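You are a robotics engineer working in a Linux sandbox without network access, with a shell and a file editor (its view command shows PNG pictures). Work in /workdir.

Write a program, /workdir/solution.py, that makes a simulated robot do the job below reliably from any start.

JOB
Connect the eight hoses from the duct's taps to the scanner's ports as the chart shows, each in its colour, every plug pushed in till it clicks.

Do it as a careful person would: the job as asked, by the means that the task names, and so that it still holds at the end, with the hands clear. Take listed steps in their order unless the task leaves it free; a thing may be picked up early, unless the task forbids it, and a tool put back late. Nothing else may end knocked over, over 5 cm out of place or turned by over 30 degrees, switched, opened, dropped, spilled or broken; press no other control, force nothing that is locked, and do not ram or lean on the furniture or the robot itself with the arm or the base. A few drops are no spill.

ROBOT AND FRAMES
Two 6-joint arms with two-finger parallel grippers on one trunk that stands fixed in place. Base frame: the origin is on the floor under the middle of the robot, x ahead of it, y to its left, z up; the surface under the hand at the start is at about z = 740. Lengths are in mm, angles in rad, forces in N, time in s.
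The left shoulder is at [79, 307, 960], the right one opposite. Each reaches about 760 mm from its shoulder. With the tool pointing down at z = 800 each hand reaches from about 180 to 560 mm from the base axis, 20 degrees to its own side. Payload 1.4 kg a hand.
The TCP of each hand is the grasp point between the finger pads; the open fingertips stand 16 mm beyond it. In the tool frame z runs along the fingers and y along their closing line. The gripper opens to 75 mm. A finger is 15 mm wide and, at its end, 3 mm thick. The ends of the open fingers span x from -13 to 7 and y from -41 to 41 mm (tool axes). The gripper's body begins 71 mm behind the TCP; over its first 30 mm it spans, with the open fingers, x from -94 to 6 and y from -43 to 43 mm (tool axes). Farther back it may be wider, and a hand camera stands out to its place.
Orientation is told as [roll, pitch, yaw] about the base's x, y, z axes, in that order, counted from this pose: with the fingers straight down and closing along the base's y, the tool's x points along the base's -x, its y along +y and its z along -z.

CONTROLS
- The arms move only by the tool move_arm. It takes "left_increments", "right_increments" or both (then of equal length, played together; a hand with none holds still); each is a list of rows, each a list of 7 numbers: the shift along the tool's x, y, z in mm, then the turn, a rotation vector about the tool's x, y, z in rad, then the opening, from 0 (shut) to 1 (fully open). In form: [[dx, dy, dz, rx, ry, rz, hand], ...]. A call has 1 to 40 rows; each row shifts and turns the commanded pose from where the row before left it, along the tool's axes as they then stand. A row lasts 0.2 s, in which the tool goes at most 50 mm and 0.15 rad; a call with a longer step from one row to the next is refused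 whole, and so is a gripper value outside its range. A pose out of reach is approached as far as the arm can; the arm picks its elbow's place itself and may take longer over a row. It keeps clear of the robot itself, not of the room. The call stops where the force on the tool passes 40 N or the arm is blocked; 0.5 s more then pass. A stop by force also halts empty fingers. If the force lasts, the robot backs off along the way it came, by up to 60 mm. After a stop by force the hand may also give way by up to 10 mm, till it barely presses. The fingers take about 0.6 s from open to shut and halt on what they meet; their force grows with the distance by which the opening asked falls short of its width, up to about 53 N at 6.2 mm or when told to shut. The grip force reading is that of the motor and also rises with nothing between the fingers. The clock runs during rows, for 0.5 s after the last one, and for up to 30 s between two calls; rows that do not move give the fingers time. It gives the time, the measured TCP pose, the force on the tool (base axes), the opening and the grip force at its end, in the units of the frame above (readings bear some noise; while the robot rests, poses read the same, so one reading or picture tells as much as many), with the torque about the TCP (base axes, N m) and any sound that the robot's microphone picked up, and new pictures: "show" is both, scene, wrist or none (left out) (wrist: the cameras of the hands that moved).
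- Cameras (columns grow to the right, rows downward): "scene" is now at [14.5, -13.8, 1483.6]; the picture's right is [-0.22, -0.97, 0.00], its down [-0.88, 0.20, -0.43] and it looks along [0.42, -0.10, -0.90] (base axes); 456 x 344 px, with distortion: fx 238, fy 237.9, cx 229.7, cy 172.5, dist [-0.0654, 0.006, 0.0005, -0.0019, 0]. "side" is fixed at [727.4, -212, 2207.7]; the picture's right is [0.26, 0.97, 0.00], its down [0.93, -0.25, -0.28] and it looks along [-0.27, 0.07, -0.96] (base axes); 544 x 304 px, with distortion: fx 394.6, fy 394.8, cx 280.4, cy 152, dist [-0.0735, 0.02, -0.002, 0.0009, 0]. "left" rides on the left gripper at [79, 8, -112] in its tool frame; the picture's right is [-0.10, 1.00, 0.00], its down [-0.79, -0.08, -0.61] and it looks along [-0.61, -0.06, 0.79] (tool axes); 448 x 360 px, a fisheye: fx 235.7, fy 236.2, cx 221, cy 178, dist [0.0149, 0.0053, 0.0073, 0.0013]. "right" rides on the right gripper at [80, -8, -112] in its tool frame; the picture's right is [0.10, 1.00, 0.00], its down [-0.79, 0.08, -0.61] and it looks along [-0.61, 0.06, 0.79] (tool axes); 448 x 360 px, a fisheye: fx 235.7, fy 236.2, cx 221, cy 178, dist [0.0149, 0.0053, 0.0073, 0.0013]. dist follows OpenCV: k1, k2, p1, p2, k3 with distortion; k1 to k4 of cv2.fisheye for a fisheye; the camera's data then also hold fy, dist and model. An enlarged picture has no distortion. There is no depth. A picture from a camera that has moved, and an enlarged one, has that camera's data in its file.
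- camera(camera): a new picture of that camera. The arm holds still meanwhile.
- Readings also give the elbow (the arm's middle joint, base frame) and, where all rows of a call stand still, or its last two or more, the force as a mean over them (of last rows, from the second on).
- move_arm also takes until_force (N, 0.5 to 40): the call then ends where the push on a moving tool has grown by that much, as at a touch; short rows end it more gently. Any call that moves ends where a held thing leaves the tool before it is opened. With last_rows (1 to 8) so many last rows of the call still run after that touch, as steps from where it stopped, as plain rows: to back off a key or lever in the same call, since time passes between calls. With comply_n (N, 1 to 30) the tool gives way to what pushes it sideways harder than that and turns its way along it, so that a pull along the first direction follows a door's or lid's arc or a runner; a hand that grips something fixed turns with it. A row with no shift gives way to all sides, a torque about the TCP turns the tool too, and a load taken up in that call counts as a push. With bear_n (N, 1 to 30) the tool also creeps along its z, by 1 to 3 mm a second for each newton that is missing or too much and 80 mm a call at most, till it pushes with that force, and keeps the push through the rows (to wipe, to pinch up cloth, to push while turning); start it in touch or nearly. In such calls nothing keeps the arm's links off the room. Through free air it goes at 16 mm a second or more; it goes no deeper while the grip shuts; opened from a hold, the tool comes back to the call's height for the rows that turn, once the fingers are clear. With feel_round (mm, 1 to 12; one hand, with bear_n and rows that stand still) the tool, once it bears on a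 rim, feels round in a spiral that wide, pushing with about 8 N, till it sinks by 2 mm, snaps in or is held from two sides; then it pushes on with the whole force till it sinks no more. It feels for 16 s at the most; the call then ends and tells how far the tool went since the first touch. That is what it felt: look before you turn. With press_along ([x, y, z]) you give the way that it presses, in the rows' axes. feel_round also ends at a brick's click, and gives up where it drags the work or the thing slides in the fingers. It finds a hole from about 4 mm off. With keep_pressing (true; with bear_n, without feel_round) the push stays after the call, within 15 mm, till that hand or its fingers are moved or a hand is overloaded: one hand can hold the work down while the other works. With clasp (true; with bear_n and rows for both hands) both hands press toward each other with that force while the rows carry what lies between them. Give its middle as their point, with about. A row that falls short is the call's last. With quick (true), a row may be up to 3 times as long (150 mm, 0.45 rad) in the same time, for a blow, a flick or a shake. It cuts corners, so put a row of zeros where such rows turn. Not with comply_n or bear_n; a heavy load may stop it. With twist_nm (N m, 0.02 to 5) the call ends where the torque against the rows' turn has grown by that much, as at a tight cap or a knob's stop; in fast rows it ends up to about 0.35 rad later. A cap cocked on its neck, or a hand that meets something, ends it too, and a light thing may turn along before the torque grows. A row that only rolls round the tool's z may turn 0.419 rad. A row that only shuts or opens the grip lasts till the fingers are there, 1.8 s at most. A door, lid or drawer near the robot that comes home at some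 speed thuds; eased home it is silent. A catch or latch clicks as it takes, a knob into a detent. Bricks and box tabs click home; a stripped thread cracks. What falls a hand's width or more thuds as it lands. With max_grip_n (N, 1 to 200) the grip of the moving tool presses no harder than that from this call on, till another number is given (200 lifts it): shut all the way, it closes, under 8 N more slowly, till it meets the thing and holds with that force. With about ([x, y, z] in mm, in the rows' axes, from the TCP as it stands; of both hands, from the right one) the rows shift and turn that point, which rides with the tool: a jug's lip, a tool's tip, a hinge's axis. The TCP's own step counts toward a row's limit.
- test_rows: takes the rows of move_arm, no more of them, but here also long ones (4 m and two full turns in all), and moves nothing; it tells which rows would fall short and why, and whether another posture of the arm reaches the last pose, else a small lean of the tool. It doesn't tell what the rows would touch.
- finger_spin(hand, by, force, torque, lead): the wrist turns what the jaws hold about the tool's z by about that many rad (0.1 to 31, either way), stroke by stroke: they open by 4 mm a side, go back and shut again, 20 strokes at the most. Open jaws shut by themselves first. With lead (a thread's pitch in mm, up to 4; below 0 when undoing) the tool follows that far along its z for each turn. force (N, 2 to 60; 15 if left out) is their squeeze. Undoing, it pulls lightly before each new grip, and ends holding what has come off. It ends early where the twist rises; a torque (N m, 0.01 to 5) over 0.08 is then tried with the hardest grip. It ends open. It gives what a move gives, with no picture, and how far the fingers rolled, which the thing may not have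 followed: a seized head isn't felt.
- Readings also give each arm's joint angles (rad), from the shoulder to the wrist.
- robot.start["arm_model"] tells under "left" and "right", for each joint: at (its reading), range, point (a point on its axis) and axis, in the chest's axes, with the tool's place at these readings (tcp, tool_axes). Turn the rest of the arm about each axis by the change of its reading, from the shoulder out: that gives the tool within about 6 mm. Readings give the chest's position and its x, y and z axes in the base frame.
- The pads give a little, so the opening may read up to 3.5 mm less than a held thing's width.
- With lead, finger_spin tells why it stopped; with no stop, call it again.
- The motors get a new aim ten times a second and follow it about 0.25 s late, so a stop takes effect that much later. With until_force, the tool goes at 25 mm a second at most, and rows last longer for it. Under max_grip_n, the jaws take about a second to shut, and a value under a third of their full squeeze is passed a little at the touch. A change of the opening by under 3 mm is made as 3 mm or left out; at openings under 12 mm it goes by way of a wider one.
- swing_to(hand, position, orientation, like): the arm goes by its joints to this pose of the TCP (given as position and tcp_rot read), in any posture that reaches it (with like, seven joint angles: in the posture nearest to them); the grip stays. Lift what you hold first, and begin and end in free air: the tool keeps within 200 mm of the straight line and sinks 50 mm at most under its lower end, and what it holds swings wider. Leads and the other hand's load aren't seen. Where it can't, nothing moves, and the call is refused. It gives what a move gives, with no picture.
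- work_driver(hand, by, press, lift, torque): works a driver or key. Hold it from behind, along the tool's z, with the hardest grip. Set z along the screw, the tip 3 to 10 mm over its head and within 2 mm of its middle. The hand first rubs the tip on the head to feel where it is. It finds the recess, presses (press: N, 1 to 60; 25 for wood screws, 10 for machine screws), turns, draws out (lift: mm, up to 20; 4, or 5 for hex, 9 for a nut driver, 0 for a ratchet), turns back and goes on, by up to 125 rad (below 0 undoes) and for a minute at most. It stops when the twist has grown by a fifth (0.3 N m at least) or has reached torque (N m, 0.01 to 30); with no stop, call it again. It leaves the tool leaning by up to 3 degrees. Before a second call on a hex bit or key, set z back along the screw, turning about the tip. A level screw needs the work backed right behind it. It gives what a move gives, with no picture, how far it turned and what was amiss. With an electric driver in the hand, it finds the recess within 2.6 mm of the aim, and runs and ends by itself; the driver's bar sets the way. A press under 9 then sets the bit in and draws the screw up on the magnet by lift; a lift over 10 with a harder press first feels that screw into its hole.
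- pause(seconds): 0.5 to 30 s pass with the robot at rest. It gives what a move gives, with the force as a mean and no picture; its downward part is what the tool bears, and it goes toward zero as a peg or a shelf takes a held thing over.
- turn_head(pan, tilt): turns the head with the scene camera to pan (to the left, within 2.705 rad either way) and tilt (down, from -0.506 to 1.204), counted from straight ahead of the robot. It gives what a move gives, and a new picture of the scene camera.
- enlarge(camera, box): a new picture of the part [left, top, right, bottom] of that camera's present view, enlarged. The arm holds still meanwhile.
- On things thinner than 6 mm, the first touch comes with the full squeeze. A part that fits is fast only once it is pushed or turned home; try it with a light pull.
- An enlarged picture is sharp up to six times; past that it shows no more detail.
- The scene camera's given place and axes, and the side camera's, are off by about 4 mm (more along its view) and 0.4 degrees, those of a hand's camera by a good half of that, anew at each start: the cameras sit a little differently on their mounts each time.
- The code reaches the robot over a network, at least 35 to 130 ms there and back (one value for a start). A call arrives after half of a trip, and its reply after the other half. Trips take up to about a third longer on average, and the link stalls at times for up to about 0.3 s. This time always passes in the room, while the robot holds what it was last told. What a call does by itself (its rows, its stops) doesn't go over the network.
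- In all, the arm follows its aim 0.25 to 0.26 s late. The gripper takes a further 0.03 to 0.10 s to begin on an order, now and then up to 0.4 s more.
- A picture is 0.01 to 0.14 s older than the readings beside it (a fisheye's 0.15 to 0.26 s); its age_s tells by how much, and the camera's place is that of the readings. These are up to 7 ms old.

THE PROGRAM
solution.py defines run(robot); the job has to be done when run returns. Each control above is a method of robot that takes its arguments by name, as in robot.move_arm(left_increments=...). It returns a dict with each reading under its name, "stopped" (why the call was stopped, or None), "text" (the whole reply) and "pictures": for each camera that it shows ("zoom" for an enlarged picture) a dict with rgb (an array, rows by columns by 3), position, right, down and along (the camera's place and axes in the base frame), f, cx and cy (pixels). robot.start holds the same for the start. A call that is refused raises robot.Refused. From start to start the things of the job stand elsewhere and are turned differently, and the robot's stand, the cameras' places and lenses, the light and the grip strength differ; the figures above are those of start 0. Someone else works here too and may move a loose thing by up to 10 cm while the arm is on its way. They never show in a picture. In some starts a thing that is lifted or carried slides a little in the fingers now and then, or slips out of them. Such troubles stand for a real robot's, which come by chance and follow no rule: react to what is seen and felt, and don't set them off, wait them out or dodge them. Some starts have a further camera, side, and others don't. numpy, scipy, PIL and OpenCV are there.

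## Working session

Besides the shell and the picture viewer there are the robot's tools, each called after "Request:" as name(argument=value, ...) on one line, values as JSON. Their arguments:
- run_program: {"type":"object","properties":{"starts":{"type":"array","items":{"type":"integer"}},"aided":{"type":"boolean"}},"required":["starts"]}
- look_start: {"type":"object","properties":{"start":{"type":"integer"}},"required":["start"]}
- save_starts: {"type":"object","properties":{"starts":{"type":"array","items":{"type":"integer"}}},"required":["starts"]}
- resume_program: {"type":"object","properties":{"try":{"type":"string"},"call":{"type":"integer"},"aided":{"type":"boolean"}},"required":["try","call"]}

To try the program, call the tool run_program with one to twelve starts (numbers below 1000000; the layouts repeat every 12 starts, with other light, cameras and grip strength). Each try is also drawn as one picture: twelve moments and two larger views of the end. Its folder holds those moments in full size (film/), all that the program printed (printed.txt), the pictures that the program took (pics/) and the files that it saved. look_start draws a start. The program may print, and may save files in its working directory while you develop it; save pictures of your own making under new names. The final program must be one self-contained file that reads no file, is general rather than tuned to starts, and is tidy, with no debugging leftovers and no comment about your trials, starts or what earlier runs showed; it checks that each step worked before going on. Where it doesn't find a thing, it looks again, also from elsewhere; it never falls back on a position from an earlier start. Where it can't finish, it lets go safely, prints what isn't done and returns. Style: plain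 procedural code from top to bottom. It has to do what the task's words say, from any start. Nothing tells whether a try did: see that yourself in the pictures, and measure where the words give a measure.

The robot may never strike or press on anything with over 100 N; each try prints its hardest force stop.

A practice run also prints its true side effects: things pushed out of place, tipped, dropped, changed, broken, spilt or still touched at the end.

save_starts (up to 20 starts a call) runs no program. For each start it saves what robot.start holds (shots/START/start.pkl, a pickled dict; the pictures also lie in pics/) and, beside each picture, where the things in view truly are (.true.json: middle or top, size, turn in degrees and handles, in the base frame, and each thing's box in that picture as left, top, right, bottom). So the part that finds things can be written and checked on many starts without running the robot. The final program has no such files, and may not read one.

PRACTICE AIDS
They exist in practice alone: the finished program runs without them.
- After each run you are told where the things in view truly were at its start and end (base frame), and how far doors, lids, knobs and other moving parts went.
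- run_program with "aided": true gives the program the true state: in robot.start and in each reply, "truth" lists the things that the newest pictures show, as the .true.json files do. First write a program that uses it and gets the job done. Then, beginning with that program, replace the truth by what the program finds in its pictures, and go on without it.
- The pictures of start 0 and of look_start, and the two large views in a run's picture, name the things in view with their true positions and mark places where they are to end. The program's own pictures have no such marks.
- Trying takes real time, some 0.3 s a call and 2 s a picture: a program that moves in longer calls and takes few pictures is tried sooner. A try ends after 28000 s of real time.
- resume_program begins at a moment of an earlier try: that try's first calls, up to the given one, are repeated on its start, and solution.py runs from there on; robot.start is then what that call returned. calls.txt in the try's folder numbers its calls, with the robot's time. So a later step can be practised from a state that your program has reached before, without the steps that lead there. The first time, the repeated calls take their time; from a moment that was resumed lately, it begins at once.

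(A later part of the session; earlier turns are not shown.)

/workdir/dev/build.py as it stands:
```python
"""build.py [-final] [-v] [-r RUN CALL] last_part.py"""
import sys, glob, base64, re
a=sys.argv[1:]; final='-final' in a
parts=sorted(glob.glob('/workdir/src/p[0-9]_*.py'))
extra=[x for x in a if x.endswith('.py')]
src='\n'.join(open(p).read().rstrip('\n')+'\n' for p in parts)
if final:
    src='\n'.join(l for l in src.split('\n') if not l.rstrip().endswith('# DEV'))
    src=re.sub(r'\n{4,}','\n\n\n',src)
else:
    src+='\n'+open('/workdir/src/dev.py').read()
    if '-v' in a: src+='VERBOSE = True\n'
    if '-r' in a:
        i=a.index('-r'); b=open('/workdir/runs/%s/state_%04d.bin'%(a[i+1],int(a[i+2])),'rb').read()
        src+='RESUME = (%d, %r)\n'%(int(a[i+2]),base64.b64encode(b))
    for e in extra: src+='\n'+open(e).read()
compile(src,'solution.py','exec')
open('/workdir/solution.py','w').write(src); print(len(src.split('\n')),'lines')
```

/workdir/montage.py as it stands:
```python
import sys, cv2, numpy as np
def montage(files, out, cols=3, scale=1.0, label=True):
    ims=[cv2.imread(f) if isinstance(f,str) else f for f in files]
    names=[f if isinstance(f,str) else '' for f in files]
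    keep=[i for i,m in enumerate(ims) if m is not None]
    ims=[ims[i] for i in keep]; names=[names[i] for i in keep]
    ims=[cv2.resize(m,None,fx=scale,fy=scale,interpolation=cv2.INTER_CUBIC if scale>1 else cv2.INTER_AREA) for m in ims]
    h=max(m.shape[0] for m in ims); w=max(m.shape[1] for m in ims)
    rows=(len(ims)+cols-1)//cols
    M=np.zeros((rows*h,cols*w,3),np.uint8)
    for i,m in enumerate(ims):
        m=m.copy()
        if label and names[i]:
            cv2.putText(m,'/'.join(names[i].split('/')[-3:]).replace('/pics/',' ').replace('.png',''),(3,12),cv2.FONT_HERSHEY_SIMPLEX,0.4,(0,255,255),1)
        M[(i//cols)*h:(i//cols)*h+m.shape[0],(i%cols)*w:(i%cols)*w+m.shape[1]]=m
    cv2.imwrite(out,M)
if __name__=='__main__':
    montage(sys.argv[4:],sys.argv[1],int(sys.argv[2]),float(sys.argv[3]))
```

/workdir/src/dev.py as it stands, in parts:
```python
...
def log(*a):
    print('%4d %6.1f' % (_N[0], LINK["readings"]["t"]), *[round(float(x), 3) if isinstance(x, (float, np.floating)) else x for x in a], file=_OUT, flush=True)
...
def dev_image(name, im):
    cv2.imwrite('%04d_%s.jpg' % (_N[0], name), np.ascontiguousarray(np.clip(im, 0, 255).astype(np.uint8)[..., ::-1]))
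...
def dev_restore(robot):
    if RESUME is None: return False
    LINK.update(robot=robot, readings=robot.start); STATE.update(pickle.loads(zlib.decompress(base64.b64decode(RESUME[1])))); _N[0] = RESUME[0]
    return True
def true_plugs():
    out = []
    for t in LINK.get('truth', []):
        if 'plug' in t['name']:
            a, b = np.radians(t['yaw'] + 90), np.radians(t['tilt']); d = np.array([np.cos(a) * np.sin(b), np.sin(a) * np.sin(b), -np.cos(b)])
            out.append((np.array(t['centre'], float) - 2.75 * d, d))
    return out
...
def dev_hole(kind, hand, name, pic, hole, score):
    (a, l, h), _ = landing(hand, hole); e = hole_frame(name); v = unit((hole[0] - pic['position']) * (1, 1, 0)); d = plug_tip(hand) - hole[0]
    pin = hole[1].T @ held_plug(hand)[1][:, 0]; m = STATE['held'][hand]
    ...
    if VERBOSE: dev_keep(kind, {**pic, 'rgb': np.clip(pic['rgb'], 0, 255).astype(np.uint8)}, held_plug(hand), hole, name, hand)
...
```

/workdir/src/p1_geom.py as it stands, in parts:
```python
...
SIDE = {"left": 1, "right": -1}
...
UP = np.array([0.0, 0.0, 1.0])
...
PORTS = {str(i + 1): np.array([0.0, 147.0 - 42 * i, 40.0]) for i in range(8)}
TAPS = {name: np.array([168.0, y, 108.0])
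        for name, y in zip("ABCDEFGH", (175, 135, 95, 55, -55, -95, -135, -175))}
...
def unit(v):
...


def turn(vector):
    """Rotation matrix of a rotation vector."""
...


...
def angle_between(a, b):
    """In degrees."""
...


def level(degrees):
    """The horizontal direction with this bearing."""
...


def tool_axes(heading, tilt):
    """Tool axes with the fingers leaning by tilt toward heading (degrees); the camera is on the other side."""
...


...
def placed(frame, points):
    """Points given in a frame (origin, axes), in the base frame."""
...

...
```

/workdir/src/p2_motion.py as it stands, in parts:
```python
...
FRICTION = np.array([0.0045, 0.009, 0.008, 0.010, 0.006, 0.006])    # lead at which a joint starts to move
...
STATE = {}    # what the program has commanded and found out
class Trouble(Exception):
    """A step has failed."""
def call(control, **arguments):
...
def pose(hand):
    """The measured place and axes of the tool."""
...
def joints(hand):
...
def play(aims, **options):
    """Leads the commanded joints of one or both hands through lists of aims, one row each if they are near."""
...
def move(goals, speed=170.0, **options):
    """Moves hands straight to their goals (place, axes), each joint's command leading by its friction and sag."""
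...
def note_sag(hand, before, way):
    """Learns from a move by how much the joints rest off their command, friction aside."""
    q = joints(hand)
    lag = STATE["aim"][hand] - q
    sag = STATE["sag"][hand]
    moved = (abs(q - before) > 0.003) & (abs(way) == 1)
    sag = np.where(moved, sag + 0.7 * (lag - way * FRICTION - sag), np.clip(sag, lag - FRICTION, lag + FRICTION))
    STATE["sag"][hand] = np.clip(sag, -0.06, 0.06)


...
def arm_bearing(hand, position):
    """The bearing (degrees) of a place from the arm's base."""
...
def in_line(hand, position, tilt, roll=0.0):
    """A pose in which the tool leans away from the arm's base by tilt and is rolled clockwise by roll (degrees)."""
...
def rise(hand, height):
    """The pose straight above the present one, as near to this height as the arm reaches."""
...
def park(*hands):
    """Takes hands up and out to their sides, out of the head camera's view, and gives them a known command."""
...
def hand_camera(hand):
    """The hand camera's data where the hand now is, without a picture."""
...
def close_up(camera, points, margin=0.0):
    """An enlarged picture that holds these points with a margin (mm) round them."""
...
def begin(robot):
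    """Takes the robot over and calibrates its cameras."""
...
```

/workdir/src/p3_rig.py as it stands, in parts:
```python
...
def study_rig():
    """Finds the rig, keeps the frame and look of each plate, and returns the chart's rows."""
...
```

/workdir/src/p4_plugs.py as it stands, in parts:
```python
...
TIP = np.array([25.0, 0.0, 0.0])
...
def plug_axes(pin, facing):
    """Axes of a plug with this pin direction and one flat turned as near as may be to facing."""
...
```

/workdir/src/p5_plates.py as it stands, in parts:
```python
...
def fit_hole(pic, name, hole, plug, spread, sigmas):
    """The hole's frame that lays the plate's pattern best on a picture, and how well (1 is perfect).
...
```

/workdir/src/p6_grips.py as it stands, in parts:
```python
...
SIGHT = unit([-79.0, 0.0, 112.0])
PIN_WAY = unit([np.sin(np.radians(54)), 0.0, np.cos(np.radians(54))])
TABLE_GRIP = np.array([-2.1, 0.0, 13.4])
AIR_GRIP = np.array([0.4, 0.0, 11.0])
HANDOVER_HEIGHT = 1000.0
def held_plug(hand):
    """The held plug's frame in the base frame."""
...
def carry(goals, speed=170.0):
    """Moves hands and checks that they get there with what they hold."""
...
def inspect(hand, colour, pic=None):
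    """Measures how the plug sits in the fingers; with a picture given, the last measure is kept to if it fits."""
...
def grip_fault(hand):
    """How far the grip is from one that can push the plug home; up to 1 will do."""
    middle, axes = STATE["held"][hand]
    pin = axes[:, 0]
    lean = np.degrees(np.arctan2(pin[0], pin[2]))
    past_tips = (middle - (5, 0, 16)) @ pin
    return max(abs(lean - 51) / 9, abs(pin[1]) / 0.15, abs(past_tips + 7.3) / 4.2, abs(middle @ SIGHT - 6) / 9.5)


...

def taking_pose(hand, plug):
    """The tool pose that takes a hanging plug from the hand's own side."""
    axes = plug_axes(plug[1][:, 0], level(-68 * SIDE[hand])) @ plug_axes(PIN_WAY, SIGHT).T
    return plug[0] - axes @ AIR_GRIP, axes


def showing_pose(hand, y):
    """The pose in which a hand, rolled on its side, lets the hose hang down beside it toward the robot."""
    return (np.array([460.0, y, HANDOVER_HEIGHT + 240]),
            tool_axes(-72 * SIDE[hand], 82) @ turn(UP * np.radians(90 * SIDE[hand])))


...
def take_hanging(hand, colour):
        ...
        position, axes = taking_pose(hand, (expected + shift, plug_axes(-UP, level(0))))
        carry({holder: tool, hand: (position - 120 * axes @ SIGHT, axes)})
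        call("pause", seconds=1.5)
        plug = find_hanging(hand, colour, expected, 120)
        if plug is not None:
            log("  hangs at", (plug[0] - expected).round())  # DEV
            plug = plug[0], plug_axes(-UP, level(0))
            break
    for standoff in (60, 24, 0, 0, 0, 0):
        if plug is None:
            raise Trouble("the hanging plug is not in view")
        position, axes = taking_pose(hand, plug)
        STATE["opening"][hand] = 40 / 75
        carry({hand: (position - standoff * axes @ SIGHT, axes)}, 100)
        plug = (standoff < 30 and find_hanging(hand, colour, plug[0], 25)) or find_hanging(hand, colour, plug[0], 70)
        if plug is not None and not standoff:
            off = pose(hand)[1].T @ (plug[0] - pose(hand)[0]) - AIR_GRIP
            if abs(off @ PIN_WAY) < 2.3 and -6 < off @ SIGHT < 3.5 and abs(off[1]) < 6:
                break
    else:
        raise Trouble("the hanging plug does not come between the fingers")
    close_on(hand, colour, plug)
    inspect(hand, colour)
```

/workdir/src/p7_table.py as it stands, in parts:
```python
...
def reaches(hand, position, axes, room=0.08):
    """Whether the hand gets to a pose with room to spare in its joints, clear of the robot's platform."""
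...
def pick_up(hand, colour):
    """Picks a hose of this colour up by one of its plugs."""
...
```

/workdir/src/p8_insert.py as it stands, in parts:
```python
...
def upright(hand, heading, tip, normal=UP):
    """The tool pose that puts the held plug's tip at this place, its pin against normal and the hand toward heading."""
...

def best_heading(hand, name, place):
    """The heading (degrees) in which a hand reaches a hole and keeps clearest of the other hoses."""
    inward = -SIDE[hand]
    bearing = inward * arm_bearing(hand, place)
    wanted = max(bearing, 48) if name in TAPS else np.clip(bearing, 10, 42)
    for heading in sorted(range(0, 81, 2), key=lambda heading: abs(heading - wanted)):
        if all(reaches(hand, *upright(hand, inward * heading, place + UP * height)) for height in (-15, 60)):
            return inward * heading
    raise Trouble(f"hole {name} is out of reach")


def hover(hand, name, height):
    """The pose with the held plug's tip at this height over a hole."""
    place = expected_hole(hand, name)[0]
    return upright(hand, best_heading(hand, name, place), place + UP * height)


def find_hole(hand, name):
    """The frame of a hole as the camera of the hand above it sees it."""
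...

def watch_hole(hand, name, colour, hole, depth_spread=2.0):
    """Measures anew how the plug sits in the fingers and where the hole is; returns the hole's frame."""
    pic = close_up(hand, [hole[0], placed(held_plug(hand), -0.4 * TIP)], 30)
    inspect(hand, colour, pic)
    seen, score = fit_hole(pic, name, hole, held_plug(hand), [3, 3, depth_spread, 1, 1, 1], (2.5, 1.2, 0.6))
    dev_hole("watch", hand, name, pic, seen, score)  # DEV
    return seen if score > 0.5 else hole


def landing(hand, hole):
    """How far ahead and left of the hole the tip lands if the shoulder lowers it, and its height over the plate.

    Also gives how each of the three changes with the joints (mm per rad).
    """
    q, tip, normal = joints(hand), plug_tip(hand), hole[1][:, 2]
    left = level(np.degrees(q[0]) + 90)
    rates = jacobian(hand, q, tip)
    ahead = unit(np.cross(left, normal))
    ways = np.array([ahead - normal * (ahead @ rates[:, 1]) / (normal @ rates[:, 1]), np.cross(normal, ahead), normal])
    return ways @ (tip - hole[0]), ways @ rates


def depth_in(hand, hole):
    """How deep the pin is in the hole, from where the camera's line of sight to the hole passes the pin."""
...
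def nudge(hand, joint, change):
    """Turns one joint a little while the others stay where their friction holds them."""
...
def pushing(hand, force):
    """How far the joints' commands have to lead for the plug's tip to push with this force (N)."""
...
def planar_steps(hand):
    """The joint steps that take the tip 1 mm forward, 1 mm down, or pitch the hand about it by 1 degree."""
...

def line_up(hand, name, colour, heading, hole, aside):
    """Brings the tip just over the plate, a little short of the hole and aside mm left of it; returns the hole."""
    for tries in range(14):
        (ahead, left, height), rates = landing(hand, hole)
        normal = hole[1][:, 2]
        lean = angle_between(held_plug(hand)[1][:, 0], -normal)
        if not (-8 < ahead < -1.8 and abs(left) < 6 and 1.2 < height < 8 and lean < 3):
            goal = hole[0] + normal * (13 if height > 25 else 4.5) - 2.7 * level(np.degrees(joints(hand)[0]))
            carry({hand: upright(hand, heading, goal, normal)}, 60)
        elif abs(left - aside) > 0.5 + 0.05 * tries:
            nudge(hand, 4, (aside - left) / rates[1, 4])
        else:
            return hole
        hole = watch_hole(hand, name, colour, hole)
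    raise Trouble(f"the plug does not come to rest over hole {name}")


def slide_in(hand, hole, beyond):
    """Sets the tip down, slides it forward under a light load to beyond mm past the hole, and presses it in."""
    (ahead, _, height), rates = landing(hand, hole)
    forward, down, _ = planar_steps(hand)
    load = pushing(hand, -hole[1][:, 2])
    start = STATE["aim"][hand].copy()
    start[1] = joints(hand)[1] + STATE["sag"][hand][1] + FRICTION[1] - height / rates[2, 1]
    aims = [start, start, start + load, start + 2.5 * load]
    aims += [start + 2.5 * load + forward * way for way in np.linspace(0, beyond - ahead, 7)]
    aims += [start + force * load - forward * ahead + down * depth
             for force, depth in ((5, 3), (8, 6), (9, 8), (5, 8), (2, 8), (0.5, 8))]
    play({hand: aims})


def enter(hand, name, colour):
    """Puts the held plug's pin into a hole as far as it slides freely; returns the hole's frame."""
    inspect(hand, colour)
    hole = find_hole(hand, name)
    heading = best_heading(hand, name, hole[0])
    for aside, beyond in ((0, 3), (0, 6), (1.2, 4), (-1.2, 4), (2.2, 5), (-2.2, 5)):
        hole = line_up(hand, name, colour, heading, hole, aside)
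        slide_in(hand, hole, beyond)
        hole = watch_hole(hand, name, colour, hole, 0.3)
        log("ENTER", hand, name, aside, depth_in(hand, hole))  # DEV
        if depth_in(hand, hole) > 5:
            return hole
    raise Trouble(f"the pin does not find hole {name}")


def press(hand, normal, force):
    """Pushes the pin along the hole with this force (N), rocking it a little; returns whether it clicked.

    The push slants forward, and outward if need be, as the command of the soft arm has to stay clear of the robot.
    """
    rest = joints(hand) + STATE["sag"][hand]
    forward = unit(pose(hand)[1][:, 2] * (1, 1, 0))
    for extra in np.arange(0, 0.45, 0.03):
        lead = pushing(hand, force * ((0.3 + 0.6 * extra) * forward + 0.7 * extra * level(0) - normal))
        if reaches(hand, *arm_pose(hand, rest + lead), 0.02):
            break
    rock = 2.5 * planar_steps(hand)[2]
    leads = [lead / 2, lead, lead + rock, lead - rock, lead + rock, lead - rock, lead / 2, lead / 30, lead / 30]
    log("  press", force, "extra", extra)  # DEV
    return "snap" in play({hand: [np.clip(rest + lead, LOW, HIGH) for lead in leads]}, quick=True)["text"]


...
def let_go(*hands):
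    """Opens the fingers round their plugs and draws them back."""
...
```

```bash
cd /workdir && tail -n 14 runs/024_start0/out.txt | cut -c1-150; echo; tail -n 16 runs/024_start8/out.txt | cut -c1-150; echo; tail -n +22 runs/024_start3/out.txt | grep -v track | cut -c1-150; python3 montage.py tmp/m.png 6 0.55 $(ls runs/024_start0/*hanging.jpg | tail -6) $(ls runs/024_start8/*hanging.jpg | tail -6)
```

```text
  88  121.2 near [([441.0, 80.0, 751.0], np.float64(3.9))]
  90  122.9 lying l [443.  83. 753.] pin 2.2 y 0.1 dep 30.5 th 56.1 side 7.4 roll 1 mis 0.00 q 0.89 w 32.4
  92  124.8 lying l [442.  81. 753.] pin 8.5 y 0.6 dep 13.1 th 57.1 side 0.6 roll 1 mis 0.00 q 0.89 w 32.4
  94  126.8 lying l [443.  83. 752.] pin 5.9 y 5.3 dep 12.8 th 57.4 side 6.6 roll 2 mis 0.00 q 0.87 w 32.2
  97  130.5 held l [441.  82. 856.] pin 6.3 y 0.5 dep 12.6 th 57.3 side 3.3 roll 2 mis 0.12 q 0.92 w 14.6
 102  146.9 hanging r [ 373.    1. 1012.] pin 14.1 y -20.8 dep 91.0 th 54.9 side -11.5 roll 28 mis 0.05 q 0.00 w 74.8
 102  146.9   hangs at [  5. -43.  12.]
 104  148.8 hanging r [ 377.    6. 1010.] pin 8.6 y -2.1 dep 75.1 th 40.7 side -10.8 roll -26 mis 0.03 q 0.00 w 39.8
 106  151.2 hanging r [ 372.   11. 1013.] pin 6.8 y 8.2 dep 34.2 th 60.9 side 0.9 roll 29 mis 0.03 q 0.92 w 39.8
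 108  153.6 hanging r [ 371.   23. 1013.] pin 5.4 y 3.6 dep 21.4 th 52.6 side 2.9 roll 27 mis 0.06 q 0.71 w 39.8
 110  155.7 hanging r [ 376.   28. 1013.] pin 7.6 y -2.8 dep 14.3 th 55.6 side -3.3 roll 13 mis 0.07 q 0.88 w 39.8
 112  158.0 hanging r [ 379.   34. 1011.] pin 8.0 y -0.7 dep 16.6 th 54.1 side -2.8 roll 5 mis 0.05 q 0.87 w 39.8
 114  160.1 hanging r [ 374.   43. 1010.] pin 7.9 y 7.5 dep 15.1 th 54.7 side 2.0 roll 0 mis 0.02 q 0.90 w 39.8
 114  160.1 TROUBLE the hanging plug does not come between the fingers

  13    8.8 ====== ('D', '2', 'red')
  13    8.8 checkpoint
  18   10.8 choices (350 166: 0.4) (429 253: 0.5) (270 228: 0.5) (232 240: 0.5) (533 204: 2.1) (574 216: 2.7) (388 259: 3.5)
  21   19.8 near [([353.0, 168.0, 754.0], np.float64(3.7))]
  23   21.6 lying l [352. 169. 754.] pin 5.2 y 2.0 dep 32.3 th 56.2 side -6.8 roll -2 mis 0.00 q 0.84 w 32.1
  25   23.4 lying l [351. 168. 754.] pin 5.7 y 0.2 dep 13.0 th 56.6 side -6.5 roll -2 mis 0.00 q 0.88 w 32.1
  28   27.0 held l [347. 169. 862.] pin 5.7 y 0.7 dep 12.9 th 56.6 side -5.3 roll -2 mis 0.11 q 0.90 w 14.7
  33   44.1 hanging r [387. -10. 969.] pin 54.8 y -37.5 dep 87.6 th 67.5 side -13.6 roll 29 mis 0.12 q 0.00 w 75.0
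  33   44.1   hangs at [ 19. -54. -31.]
  35   46.4 hanging r [392. -12. 969.] pin 10.7 y -5.8 dep 68.0 th 55.8 side -5.8 roll -22 mis 0.04 q 0.00 w 40.0
  37   48.2 hanging r [394.  -3. 971.] pin 5.6 y 0.1 dep 42.5 th 50.3 side 0.3 roll -22 mis 0.02 q 0.90 w 40.0
  39   50.6 hanging r [400.   7. 973.] pin 4.9 y -1.8 dep 20.9 th 54.6 side 0.2 roll -30 mis 0.06 q 0.91 w 40.0
  41   53.0 hanging r [405.  15. 972.] pin 5.5 y -2.8 dep 18.4 th 55.4 side 2.4 roll 24 mis 0.07 q 0.75 w 40.0
  43   55.3 hanging r [412.  18. 974.] pin 5.1 y -5.5 dep 14.8 th 49.5 side -0.4 roll 14 mis 0.09 q 0.72 w 40.0
  45   58.0 hanging r [424.  17. 978.] pin 5.0 y -10.0 dep 11.6 th 58.0 side -6.4 roll 8 mis 0.06 q 0.91 w 40.0
  45   58.0 TROUBLE the hanging plug does not come between the fingers

  35   47.5 hanging r [347. -29. 961.] pin 10.4 y -3.8 dep 61.8 th 57.8 side 4.1 roll 13 mis 0.04 q 0.00 w 40.0
  37   49.5 hanging r [346. -26. 960.] pin 6.2 y 2.1 dep 35.7 th 62.7 side -0.7 roll 21 mis 0.02 q 0.85 w 40.0
  39   52.3 hanging r [347. -23. 959.] pin 6.5 y -0.1 dep 11.9 th 54.3 side 0.0 roll 21 mis 0.04 q 0.87 w 40.0
  41   54.5 held r [347. -22. 959.] pin 5.6 y -0.2 dep 12.5 th 53.6 side 1.5 roll -28 mis 0.10 q 0.88 w 13.3
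  43   60.6 held l [ 433.   95. 1050.] pin 3.9 y 0.0 dep 14.0 th 56.6 side -1.9 roll 1 mis 0.08 q 0.89 w 14.3
  44   60.6 held r [ 370.  -96. 1044.] pin 5.9 y 0.1 dep 12.6 th 53.5 side 0.5 roll -27 mis 0.05 q 0.91 w 13.0
  44   60.6 faults [np.float64(0.85), np.float64(0.7)]
  44   60.6 checkpoint
  47   68.4 held l [554. -45. 940.] pin 3.9 y -0.2 dep 13.8 th 56.8 side -2.1 roll 1 mis 0.09 q 0.87 w 14.3
  48   68.4 find l D s 0.99 ahead -10.8 left 4.1 h 62.5 view -7.2 2.5 lean 1.6 off [ 2.8 -7.4  4.2] [-1.4 -1.  -1.1]
  50   72.8 watch l D s 0.88 ahead -3.0 left -0.6 h 13.6 view -0.6 -0.7 lean 0.1 held [16.1 -0.9 27.4]
  52   74.3 watch l D s 0.78 ahead -3.4 left -0.6 h 3.0 view -2.6 -1.4 lean 0.3 held [16.1 -0.9 27. ]
  54   78.8 watch l D s 0.85 ahead 0.5 left -0.8 h 0.5 view 0.8 -0.6 lean 2.0 held [16.5 -0.7 26.3]
  54   78.8 ENTER left D 0 -0.632
  56   80.2 watch l D s 0.70 ahead -5.4 left 0.6 h 1.4 view -5.1 -1.1 lean 1.8 held [16.9 -0.8 25.8]
  57   81.5   nudge 4 -3.1 got [ 0.2 -0.2  0.3 -0.1 -0.2 -0.1]
  58   81.5 watch l D s 0.70 ahead -7.7 left 1.7 h 1.5 view -7.6 -0.8 lean 1.9 held [17.1 -0.8 25.5]
  59   82.9   nudge 4 -8.9 got [-0.9 -3.   5.5 -3.  -3.4  0.6]
  60   82.9 watch l D s 0.66 ahead -11.0 left 2.2 h 1.9 view -10.8 -1.4 lean 1.8 held [17.1 -1.1 25.8]
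  62   84.4 watch l D s 0.78 ahead 0.4 left -5.1 h 8.3 view 3.2 -4.2 lean 1.6 held [16.7 -1.  26.1]
  64   85.9 watch l D s 0.70 ahead -8.4 left 1.9 h 1.5 view -8.3 -0.9 lean 1.3 held [17.2 -0.9 25.7]
  66   87.4 watch l D s 0.76 ahead -0.4 left -1.1 h 6.7 view 1.0 -0.7 lean 1.3 held [16.7 -1.2 26.2]
  68   88.8 watch l D s 0.71 ahead -8.8 left 5.8 h 1.6 view -10.0 2.4 lean 1.0 held [16.8 -1.  25.6]
  70   90.3 watch l D s 0.69 ahead -6.2 left -2.1 h 6.8 view -4.2 -3.3 lean 0.6 held [16.6 -0.8 25.9]
  71   91.6   nudge 4 10.9 got [ 0.3  2.  -8.8  1.4  8.5 -0.2]
  72   91.6 watch l D s 0.69 ahead -6.2 left -0.5 h 9.6 view -4.3 -1.5 lean 1.4 held [16.6 -0.8 25.7]
  74   93.0 watch l D s 0.62 ahead -6.7 left -1.1 h 4.3 view -5.4 -2.7 lean 1.0 held [16.8 -0.9 26. ]
  75   94.3   nudge 4 5.8 got [ 3.   2.7 -1.  -2.3  3.6  5.8]
  76   94.3 watch l D s 0.64 ahead -6.7 left 1.1 h 3.5 view -6.2 -0.8 lean 0.6 held [16.6 -0.7 26.3]
  77   95.6   nudge 4 -5.7 got [  0.7   1.7  -5.6   3.  -10.    0.8]
  78   95.6 watch l D s 0.63 ahead -5.6 left -0.1 h 4.3 view -4.6 -1.5 lean 0.7 held [16.9 -0.9 26.1]
  80  100.2 watch l D s 0.61 ahead 2.5 left 0.1 h 2.0 view 2.6 1.2 lean 1.2 held [17.3 -0.3 24.8]
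  80  100.2 ENTER left D 0 -2.216
  82  101.6 watch l D s 0.09 ahead 29.9 left -9.2 h 0.9 view 31.4 2.2 lean 1.3 held [17.2 -0.6 24.6]
  84  103.1 watch l D s 0.09 ahead 24.5 left -7.8 h 1.1 view 25.9 1.3 lean 2.1 held [17.2 -0.6 24.9]
  86  107.5 watch l D s 0.38 ahead -0.1 left 1.9 h 1.0 view -0.6 1.8 lean 1.9 held [17.4 -1.  24.5]
  86  107.5 ENTER left D 1.2 -2.132
  88  109.0 watch l D s 0.11 ahead 31.0 left -9.9 h 1.3 view 32.7 2.1 lean 0.9 held [17.3 -0.9 24.7]
  90  110.5 watch l D s 0.11 ahead 23.1 left -6.9 h 0.3 view 24.1 1.7 lean 3.7 held [17.4 -0.7 24.5]
  91  111.7   nudge 4 -16.5 got [-1.5 -2.9  1.4  5.4 -6.3 -0.3]
  92  111.7 watch l D s 0.04 ahead 17.2 left -7.4 h 2.0 view 19.0 -0.9 lean 1.3 held [17.6 -0.9 24.5]
  93  113.0   nudge 4 -4.7 got [ 0.5  0.3  0.3 -0.6 -0.4 -0.2]
  94  113.0 watch l D s 0.06 ahead 15.3 left -5.7 h 2.3 view 16.7 0.2 lean 1.4 held [17.5 -0.9 24.5]
  95  114.2   nudge 4 -5.8 got [  1.1  -1.7   3.4  -2.6 -10.3   0.6]
  96  114.2 watch l D s 0.05 ahead 14.3 left -8.9 h 2.0 view 16.7 -3.4 lean 1.2 held [17.4 -1.  24.9]
  98  118.7 watch l D s 0.62 ahead -2.1 left -0.1 h 1.4 view -1.7 -0.7 lean 1.1 held [17.6 -0.8 24.7]
  98  118.7 ENTER left D -1.2 -1.256
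  99  119.9   nudge 4 12.1 got [-0.6  3.7 -0.2 -8.9  2.2  0.7]
 100  119.9 watch l D s 0.47 ahead -6.8 left 1.4 h 1.5 view -6.6 -1.0 lean 0.9 held [17.6 -0.7 24.4]
 102  121.3 watch l D s 0.15 ahead 33.4 left -9.6 h 1.2 view 34.8 3.2 lean 2.3 held [17.  -0.8 24.6]
 104  122.8 watch l D s 0.59 ahead -2.3 left 0.8 h 1.2 view -2.2 0.1 lean 0.4 held [17.6 -0.9 24.9]
 106  124.2 watch l D s 0.52 ahead -7.8 left 1.4 h 1.6 view -7.6 -1.0 lean 0.6 held [17.2 -0.5 24.8]
 107  125.5   nudge 4 4.0 got [ 0.2 -0.7  1.2 -0.6  0.3 -2.2]
 108  125.5 watch l D s 0.52 ahead -10.7 left 2.4 h 1.9 view -10.6 -0.9 lean 1.2 held [17.2 -0.5 24.6]
 110  126.9 watch l D s 0.10 ahead 6.8 left -2.0 h 1.7 view 7.3 0.5 lean 3.3 held [17.5 -0.  24.5]
 112  128.4 watch l D s 0.56 ahead -1.8 left -0.7 h 2.0 view -1.2 -1.0 lean 1.0 held [17.5 -0.5 24.9]
 113  129.7   nudge 4 15.3 got [ 0.4  4.9 -8.1  2.  11.8 -0.7]
 114  129.7 watch l D s 0.56 ahead -1.2 left 1.6 h 2.3 view -1.3 1.3 lean 1.4 held [17.5 -0.3 24.7]
 116  131.1 watch l D s 0.26 ahead 10.2 left -5.3 h 0.6 view 11.4 -1.7 lean 0.7 held [17.7 -0.8 24.5]
 118  132.6 watch l D s 0.08 ahead 33.2 left -11.2 h 0.5 view 35.1 1.0 lean 0.9 held [17.4 -0.6 24.3]
 119  133.9   nudge 4 13.5 got [ 1.1 -0.5  1.   1.   4.8  0.9]
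 120  133.9 watch l D s 0.08 ahead 26.8 left -5.9 h 0.5 view 27.2 4.2 lean 1.7 held [17.3 -0.1 24.7]
 122  138.4 watch l D s 0.19 ahead 0.2 left 0.6 h 0.5 view 0.1 0.7 lean 1.9 held [18.1  0.5 24. ]
 122  138.4 ENTER left D 2.2 -1.363
 124  139.9 watch l D s 0.12 ahead 33.2 left -9.8 h 1.3 view 34.7 2.8 lean 1.0 held [18.  -1.  23.6]
 126  141.3 watch l D s 0.18 ahead 30.8 left -9.9 h 2.3 view 32.6 1.3 lean 3.6 held [17.  -0.6 24.7]
 127  142.6   nudge 4 -11.6 got [ -3.1  -3.5   5.2  -0.5 -10.4  -2.7]
 128  142.6 watch l D s 0.18 ahead 29.1 left -10.1 h 1.6 view 31.0 0.5 lean 3.3 held [17.4 -0.3 24.7]
 129  143.8   nudge 4 6.3 got [ 0.4  0.3 -1.4  0.6  4.  -2.1]
 130  143.8 watch l D s 0.19 ahead 27.4 left -9.2 h 2.4 view 29.2 0.9 lean 3.8 held [17.4 -0.6 24.4]
 132  148.3 watch l D s 0.02 ahead -2.4 left -11.2 h -8.0 view -1.0 -11.9 lean 4.0 held [16.3 -0.7 26.1]
 132  148.3 ENTER left D -2.2 8.237
 133  148.3 held r [386.   4. 866.] pin 5.9 y -0.4 dep 12.7 th 53.9 side 0.3 roll 29 mis 0.06 q 0.89 w 13.0
 134  148.3 find r 2 s 0.99 ahead -24.3 left -6.1 h 54.7 view -9.4 -8.3 lean 4.2 off [ 0.6 11.8  6.5] [ 3.4  0.8 -1.2]
 136  153.2 watch r 2 s 0.96 ahead -5.9 left 2.0 h 11.4 view -1.5 1.5 lean 0.7 held [17.2 -0.2 28.5]
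 138  154.7 watch r 2 s 0.96 ahead -4.5 left -1.8 h 3.4 view -3.2 -1.8 lean 0.2 held [17.1 -0.4 28.6]
 139  155.9   nudge 4 9.2 got [-1.5  0.5 -1.2 -0.  18.   1.4]
 140  155.9 watch r 2 s 0.96 ahead -4.3 left 1.1 h 3.4 view -2.9 1.0 lean 0.5 held [17.4  0.1 28.6]
 141  157.2   nudge 4 -5.7 got [-0.3 -0.1 -0.4  0.8 -6.7  0.2]
 142  157.2 watch r 2 s 0.96 ahead -4.3 left 0.0 h 3.5 view -2.9 -0.0 lean 0.1 held [17.2  0.1 28.6]
 144  161.4 watch r 2 s 0.96 ahead -1.0 left -0.2 h -6.9 view -3.9 0.3 lean 1.1 held [17.1  0.2 28.9]
 144  161.4 ENTER right 2 0 7.72
 144  161.4   press 27 extra 0.0
 147  164.2 held l [564. -71. 869.] pin 2.7 y -0.9 dep 18.1 th 63.3 side -0.2 roll -4 mis 0.21 q 0.66 w 13.6
 147  164.2 watch l D s 0.00 ahead 0.8 left -12.2 h -8.6 view 2.3 -11.9 lean 2.0 held [13.9 -1.  27.4]
 147  164.2   press 32 extra 0.0
 148  164.2   !! move_arm ['stopped in row 8 (left hand): the arm was blocked; the commanded pose is now the measured one']
 149  168.0 watch l D s 0.03 ahead 4.8 left -10.6 h -11.3 view 5.2 -9.8 lean 1.2 held [13.  -0.6 28.8]
 149  168.0   press 38 extra 0.0
 150  168.0   !! move_arm ['stopped in row 6 (left hand): the held thing left the tool; the commanded pose is now the measured one']
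 152  170.0 held l [545. -62. 851.] pin 13.2 y 3.4 dep 15.5 th 46.4 side -4.8 roll 11 mis 0.49 q 0.42 w 0.0
 152  170.0 TROUBLE the plug does not show between the fingers
```

View /workdir/tmp/m.png

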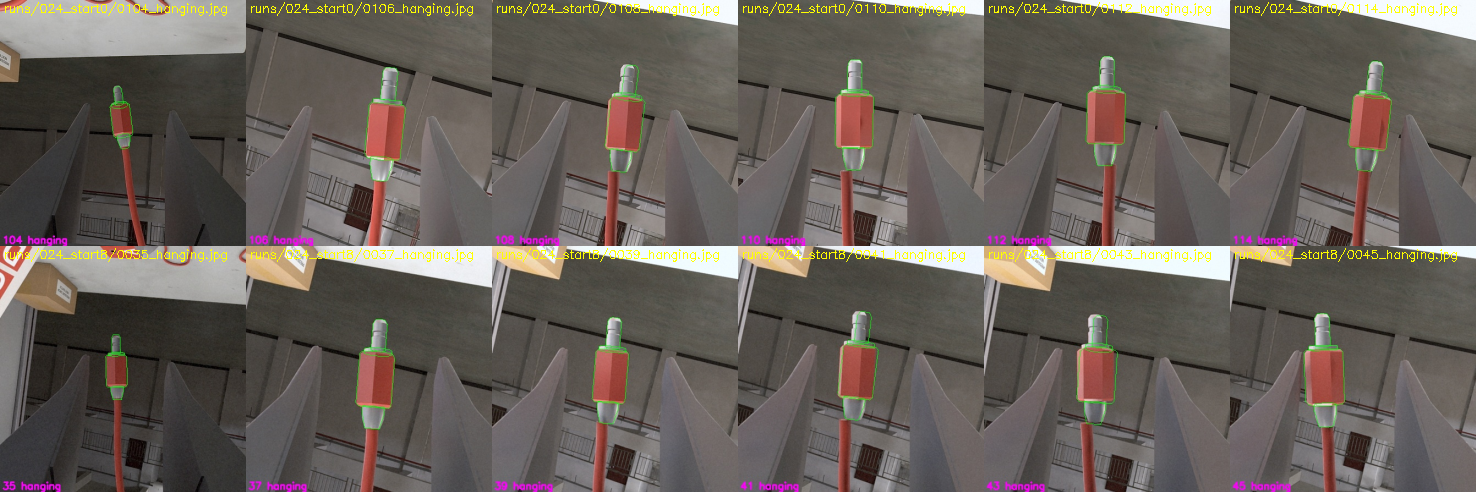

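```bash
cd /workdir && grep -n "checkpoint" runs/024_start0/out.txt; cat > dev/e17.py <<'E'
def run(robot):
    begin(robot); park(*SIDE); study_rig()
    for k in range(2):
        pick_up('left','red')
        move({'right':(np.array([340,-170,1100.]),tool_axes(75,54))})
        for hd,tilt,roll in ((-72,82,90),(-10,82,90),(-72,110,112)):
            move({'left':(np.array([460.,20,1240]),tool_axes(hd,tilt)@turn(UP*np.radians(roll)))}); call('pause',seconds=2.0)
            pic=close_up('right',[[400,20,950],[400,20,1290]],20); dev_image('v',pic['rgb'][::-1,::-1]*1.3)
            log(k,hd,[(c.round(0).tolist(),a.round(2).tolist()) for c,a in true_plugs() if 900<c[2]])
        park('right'); move({'left':in_line('left',(430,430,1100),30)}); move({'left':in_line('left',(430-100*k,560,900),0)}); let_go('left')
E
python3 dev/build.py dev/e17.py
```

```text
14:  13    7.9 checkpoint
30:  46   60.5 checkpoint
68:  80  111.0 checkpoint
1404 lines
```

Request:
run_program(starts=[0], aided=true)

```text
start 0: the program crashed; ended at 75 s after 45 calls; force stops 0; side effects: red test hose a on the floor; red test hose b on the floor; picture: runs/025_start0/film.png
truly, at the start (base frame, mm): red test hose middle [361.0, 207.0, 744.0]; red hose plug middle [313.0, 116.0, 747.0], turned 165.0 degrees; red hose plug middle [354.0, 104.0, 747.0], turned 164.0 degrees; red test hose middle [519.0, 147.0, 744.0]; red hose plug middle [442.0, 79.0, 747.0], turned 143.0 degrees; red hose plug middle [476.0, 54.0, 747.0], turned 143.0 degrees; red test hose middle [452.0, 288.0, 744.0]; red hose plug middle [477.0, 189.0, 747.0], turned -153.0 degrees; red hose plug middle [516.0, 208.0, 747.0], turned -153.0 degrees; red test hose middle [552.0, 238.0,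 745.0]; red hose plug middle [591.0, 142.0, 747.0], turned -147.0 degrees; red hose plug middle [630.0, 171.0, 747.0], turned -143.0 degrees; blue test hose middle [347.0, -593.0, 744.0]; blue hose plug middle [300.0, -502.0, 747.0], turned 16.0 degrees; blue hose plug middle [340.0, -490.0, 747.0], turned 16.0 degrees; blue test hose middle [416.0, -480.0, 744.0]
truly, at the end (base frame, mm): red test hose middle [481.0, 615.0, 240.0]; red hose plug middle [575.0, 673.0, 203.0], turned -60.0 degrees; red hose plug middle [471.0, 695.0, 291.0], turned 42.0 degrees; red test hose middle [519.0, 147.0, 744.0]; red hose plug middle [442.0, 79.0, 747.0], turned 143.0 degrees; red hose plug middle [476.0, 54.0, 747.0], turned 143.0 degrees; red test hose middle [452.0, 288.0, 744.0]; red hose plug middle [477.0, 189.0, 747.0], turned -153.0 degrees; red hose plug middle [516.0, 208.0, 747.0], turned -153.0 degrees; red test hose middle [552.0, 238.0, 745.0]; red hose plug middle [591.0, 142.0, 747.0], turned -147.0 degrees; red hose plug middle [630.0, 171.0, 747.0], turned -143.0 degrees; blue test hose middle [347.0, -593.0, 744.0]; blue hose plug middle [300.0, -502.0, 747.0], turned 16.0 degrees; blue hose plug middle [340.0, -490.0, 747.0], turned 16.0 degrees; blue test hose middle [416.0, -480.0, 744.0]
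Traceback (most recent call last):
  File "solution.py", line 1403, in run
    park('right'); move({'left':in_line('left',(430,430,1100),30)}); move({'left':in_line('left',(430-100*k,560,900),0)}); let_go('left')
                                                                                                                           ~~~~~~^^^^^^^^
  File "solution.py", line 1270, in let_go
    move(goals, 100)
    ~~~~^^^^^^^^^^^^
  File "solution.py", line 249, in move
    raise Trouble("a place is out of reach")
<run_path>.Trouble: a place is out of reach
```

```bash
cd /workdir && grep -v "lying\|near" runs/025_start0/out.txt | tail -n 16| cut -c1-190; python3 montage.py tmp/m.png 3 1 runs/025_start0/*_v.jpg
```

```text
   7    6.7   parked right [-3. -1.  3.  3.  2.  7.]
   8    7.9 rig score 0.153 [ 384. -152.  740.]
  10    7.9 scanner holes [0.91 0.91 0.88 0.94 0.88 0.94 0.92 0.92]
  10    7.9    fit 1.005 -0.393 [0.05 0.01 0.04 0.06 0.04 0.03 0.02 0.01]
  11    7.9 red holes [0.91 0.9  0.89 0.87]
  11    7.9    fit 1.0 -0.392 [0.01 0.02 0.   0.01]
  12    7.9 blue holes [0.93 0.92 0.93 0.93]
  12    7.9    fit 1.001 -0.398 [0.01 0.03 0.02 0.01]
  13    7.9 chart [0.99 0.95 0.97 0.97 0.96 0.96 0.99 0.94 0.99 0.92 0.98 0.97 0.93 0.93 0.97 0.96]
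  18    9.7 choices (348 102: 0.6) (439 76: 0.7) (308 114: 0.9) (471 185: 1.3) (509 204: 4.5)
  28   27.0 held l [355. 108. 857.] pin 5.4 y -0.2 dep 13.1 th 56.1 side -1.2 roll 1 mis 0.16 q 0.90 w 14.4
  34   46.9 0 -72 [([340.0, -29.0, 963.0], [-0.19, 0.12, -0.97]), ([454.0, 1.0, 1242.0], [0.68, 0.73, -0.12])]
  37   52.5 0 -10 [([439.0, -102.0, 961.0], [-0.22, -0.11, -0.97]), ([469.0, 14.0, 1240.0], [-0.55, 0.82, -0.14])]
  40   58.3 0 -72 [([348.0, -20.0, 939.0], [-0.05, 0.24, -0.97]), ([453.0, 7.0, 1249.0], [-0.45, -0.77, 0.45])]
  42   65.3   parked right [-2.  1. -1.  0. -1. -4.]
  45   74.1   !! move_arm ['heard: thud']
```

View /workdir/tmp/m.png

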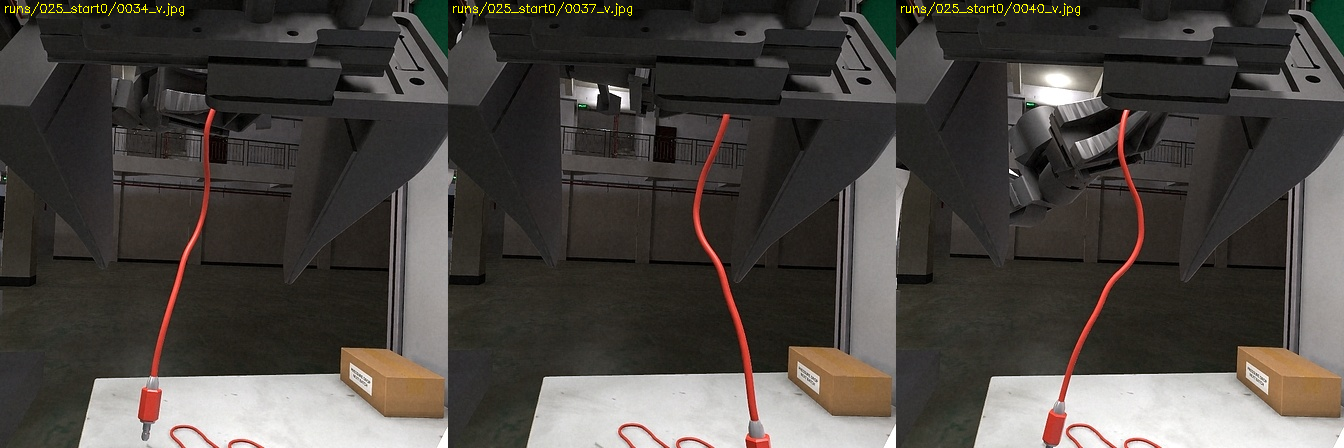

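```bash
cd /workdir && python3 - <<'E'
s=open('src/p8_insert.py').read()
a=s.index('def best_heading'); b=s.index('def hover')
s=s[:a]+'''def best_heading(hand, name, place):
    """The heading (degrees) nearest to the arm's own in which a hand reaches a hole and stays clear of the hoses."""
    inward = -SIDE[hand]
    wanted = inward * arm_bearing(hand, place)
    if name in TAPS:
        hoses = [(tap, port) for tap, port, _ in STATE["chart"] if -inward * (TAPS[name] - TAPS[tap])[1] >= 0]
        beyond = max(-inward * (0.45 * TAPS[tap] + 0.55 * PORTS[port] - TAPS[name])[1] for tap, port in hoses)
        wanted = max(wanted, np.degrees(np.arctan2(beyond + 72, 92)))
    else:
        wanted = np.clip(wanted, 10, 42)
    for heading in sorted(range(0, 81, 2), key=lambda heading: abs(heading - wanted)):
        if all(reaches(hand, *upright(hand, inward * heading, place + UP * height)) for height in (-15, 60)):
            return inward * heading
    raise Trouble(f"hole {name} is out of reach")


'''+s[b:]
a=s.index('def watch_hole'); b=s.index('def landing')
s=s[:a]+'''def watch_hole(hand, name, colour, hole):
    """Measures anew how the plug sits in the fingers and where the hole is; None if the hole doesn't show.

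    From low down the plate's distance can't be judged, so there it is taken from the arm's readings.
    """
    pic = close_up(hand, [hole[0], placed(held_plug(hand), -0.4 * TIP)], 30)
    inspect(hand, colour, pic)
    spread = [3, 3, 2, 1, 1, 1] if (pic["position"] - hole[0]) @ hole[1][:, 2] > 42 else [3, 3, 0.01, 0.4, 0.4, 0.1]
    seen, score = fit_hole(pic, name, hole, held_plug(hand), spread, (2.5, 1.2, 0.6))
    dev_hole("watch", hand, name, pic, seen, score)  # DEV
    return seen if score > 0.45 else None


'''+s[b:]
a=s.index('def line_up'); b=s.index('def press')
s=s[:a]+'''def line_up(hand, name, colour, heading, hole, aside):
    """Brings the tip just over the plate, a little short of the hole and aside mm left of it; None if it fails."""
    for tries in range(12):
        (ahead, left, height), rates = landing(hand, hole)
        normal = unit(hole[1][:, 2] + 0.035 * level(heading))
        lean = angle_between(held_plug(hand)[1][:, 0], -normal)
        if not (tries and -10 < ahead < -4 and abs(left) < 5 and 3 < height < 10 and lean < 2.5):
            goal = hole[0] + hole[1][:, 2] * (6.5 if tries else 22) - 4.5 * level(np.degrees(joints(hand)[0]))
            carry({hand: upright(hand, heading, goal, normal)}, 60)
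        elif abs(left - aside) > 0.5 + 0.07 * tries:
            nudge(hand, 4, (aside - left) / rates[1, 4])
        else:
            return hole
        hole = watch_hole(hand, name, colour, hole)
        if hole is None:
            break
    return None


def slide_in(hand, hole, beyond):
    """Sets the tip down, slides it forward under a light load to beyond mm past the hole, and presses it in."""
    (ahead, _, height), rates = landing(hand, hole)
    forward, down, _ = planar_steps(hand)
    load = pushing(hand, -hole[1][:, 2])
    start = STATE["aim"][hand].copy()
    start[1] = joints(hand)[1] + STATE["sag"][hand][1] + FRICTION[1] - height / rates[2, 1]
    aims = [start, start, start + 1.5 * load, start + 3 * load, start + 3 * load]
    aims += [start + 3 * load + forward * way for way in np.linspace(0, beyond - ahead, 9)[1:]]
    aims += [start + force * load - forward * ahead + down * depth
             for force, depth in ((5, 3), (8, 6), (9, 8), (5, 8), (2, 8), (0.5, 8))]
    play({hand: aims})


def enter(hand, name, colour):
    """Puts the held plug's pin into a hole as far as it slides freely; returns the hole's frame."""
    sag = STATE["sag"][hand]
    for aside, beyond in ((0, 3), (0, 5), (1.2, 3), (-1.2, 3), (0, 7), (2.2, 4), (-2.2, 4), (0, 3)):
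        inspect(hand, colour)
        hole = find_hole(hand, name)
        hole = line_up(hand, name, colour, best_heading(hand, name, hole[0]), hole, aside)
        if hole is not None:
            dev_try(hand, name, hole)  # DEV
            slide_in(hand, hole, beyond)
            hole = watch_hole(hand, name, colour, hole)
            log("ENTER", hand, name, aside, hole and depth_in(hand, hole))  # DEV
        if hole is not None and depth_in(hand, hole) > 5 and abs(landing(hand, hole)[0][1]) < 4:
            return hole
        STATE["sag"][hand] = sag
        carry({hand: rise(hand, pose(hand)[0][2] + 50)}, 60)
    raise Trouble(f"the pin does not find hole {name}")


'''+s[b:]
s=s.replace("hole = watch_hole(hand, name, colour, hole, 0.3)","hole = watch_hole(hand, name, colour, hole) or hole")
s=s.replace("    move(goals, 100)","    move({hand: goal for hand, goal in goals.items()}, 100)").replace("{hand: goal for hand, goal in goals.items()}","goals")
open('src/p8_insert.py','w').write(s)

s=open('src/p6_grips.py').read()
s=s.replace("AIR_GRIP = np.array([0.4, 0.0, 11.0])","AIR_GRIP = np.array([2.3, 0.0, 11.6])")
a=s.index('def taking_pose'); b=s.index('def showing_pose')
s=s[:a]+'''def taking_pose(hand, plug, lean_back=0.0):
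    """The tool pose that takes a hanging plug from the hand's own side; leaning back (degrees) clears the hose."""
    pin = turn([0, np.radians(lean_back), 0]) @ PIN_WAY
    axes = plug_axes(plug[1][:, 0], level(-68 * SIDE[hand])) @ plug_axes(pin, SIGHT).T
    return plug[0] - axes @ AIR_GRIP, axes


'''+s[b:]
s=s.replace("for standoff in (60, 24, 0, 0, 0, 0):","for standoff, lean_back in ((60, 1), (24, 1), (0, 1), (0, 3.5), (0, 5), (0, 6), (0, 6), (0, 6)):")
s=s.replace("        position, axes = taking_pose(hand, plug)\n","        position, axes = taking_pose(hand, plug, lean_back)\n")
s=s.replace("-6 < off @ SIGHT < 3.5","-6 < off @ SIGHT < 4.5")
s=s.replace("abs(lean - 51) / 9, abs(pin[1]) / 0.15, abs(past_tips + 7.3) / 4.2, abs(middle @ SIGHT - 6) / 9.5","abs(lean - 53) / 10, abs(pin[1]) / 0.15, abs(past_tips + 6) / 5, abs(middle @ SIGHT - 6) / 9.5")
open('src/p6_grips.py','w').write(s)
s=open('src/p2_motion.py').read()
s=s.replace("np.clip(sag, -0.06, 0.06)","np.clip(sag, -0.03, 0.03)")
open('src/p2_motion.py','w').write(s)
s=open('src/dev.py').read()
s+='''def dev_try(hand, name, hole):
    (a, l, h), _ = landing(hand, hole); v = unit((hole[0] - hand_camera(hand)['position']) * (1, 1, 0)); b = np.degrees(joints(hand)[0])
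    STATE['try'] = 'ahead %.1f left %.1f h %.1f skew %.0f cam %.0f' % (a, l, h, np.degrees(np.arctan2(v[1], v[0])) - b, (hand_camera(hand)['position'] - hole[0])[2]); log('TRY', hand[0], name, STATE['try'])
'''
open('src/dev.py','w').write(s)
E
cat > dev/e18.py <<'E'
def run(robot):
    dev_restore(robot); colour='red'; rng=np.random.default_rng(1)
    for tap,port in (('D','2'),('C','4'),('B','1'),('A','3')):
      holes={'left':tap,'right':port}
      for heights in ((130, 130), (55, 55)):
        carry({hand: hover(hand, name, height) for (hand, name), height in zip(holes.items(), heights)})
      for hand,name in holes.items():
        for aside in (0,1.3,-1.3,2.5,-2.5):
          try:
            sag=STATE['sag'][hand]; inspect(hand,colour); hole=find_hole(hand,name); n=_N[0]
            hole=line_up(hand, name, colour, best_heading(hand, name, hole[0]), hole, aside)
            if hole is None: log('RES',hand[0],name,'no line up')
            else:
                dev_try(hand,name,hole); n=_N[0]-n; slide_in(hand,hole,3); h2=watch_hole(hand,name,colour,hole)
                log('RES',hand[0],name,n//2,STATE['try'],'->',h2 and 'depth %.1f left %.1f'%(depth_in(hand,h2),landing(hand,h2)[0][1]))
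            STATE['sag'][hand]=sag; carry({hand: rise(hand, pose(hand)[0][2] + 50)}, 60)
          except Trouble as e: log('RES',e)
E
python3 dev/build.py -r 024_start3 44 dev/e18.py
```

```text
1431 lines
```

Request:
resume_program(try="024_start3", call=44)

```text
start 3: the program ran to its end; ended at 552 s after 396 calls; force stops 0; side effects: red test hose a is still touched; red test hose b is still touched; picture: runs/026_start3/film.png
truly, at the start (base frame, mm): red test hose middle [278.0, 264.0, 744.0]; red hose plug middle [293.0, 163.0, 747.0], turned -159.0 degrees; red hose plug middle [332.0, 177.0, 747.0], turned -160.0 degrees; red test hose middle [415.0, 199.0, 744.0]; red hose plug middle [451.0, 103.0, 747.0], turned -147.0 degrees; red hose plug middle [486.0, 125.0, 747.0], turned -147.0 degrees; red test hose middle [495.0, 337.0, 744.0]; red hose plug middle [464.0, 240.0, 747.0], turned 175.0 degrees; red hose plug middle [506.0, 234.0, 747.0], turned 175.0 degrees; red test hose middle [563.0, 312.0, 744.0]; red hose plug middle [563.0, 211.0, 747.0], turned -169.0 degrees; red hose plug middle [593.0, 215.0, 747.0], turned -174.0 degrees; blue test hose middle [344.0, -445.0, 744.0]; blue hose plug middle [299.0, -353.0, 747.0], turned 14.0 degrees; blue hose plug middle [340.0, -343.0, 747.0], turned 14.0 degrees; blue test hose middle [460.0, -414.0, 744.0]
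truly, at the end (base frame, mm): red test hose middle [471.0, 21.0, 942.0]; red hose plug middle [389.0, -36.0, 845.0], turned 40.0 degrees; red hose plug middle [560.0, 69.0, 932.0], turned 92.0 degrees; red test hose middle [415.0, 199.0, 744.0]; red hose plug middle [451.0, 103.0, 747.0], turned -147.0 degrees; red hose plug middle [486.0, 125.0, 747.0], turned -147.0 degrees; red test hose middle [495.0, 337.0, 744.0]; red hose plug middle [464.0, 240.0, 747.0], turned 175.0 degrees; red hose plug middle [506.0, 234.0, 747.0], turned 175.0 degrees; red test hose middle [563.0, 312.0, 744.0]; red hose plug middle [563.0, 211.0, 747.0], turned -169.0 degrees; blue test hose middle [344.0, -445.0, 744.0]; blue hose plug middle [299.0, -353.0, 747.0], turned 14.0 degrees; blue hose plug middle [340.0, -343.0, 747.0], turned 14.0 degrees; blue test hose middle [460.0, -414.0, 744.0]; blue hose plug middle [389.0, -340.0, 747.0], turned 32.0 degrees
```

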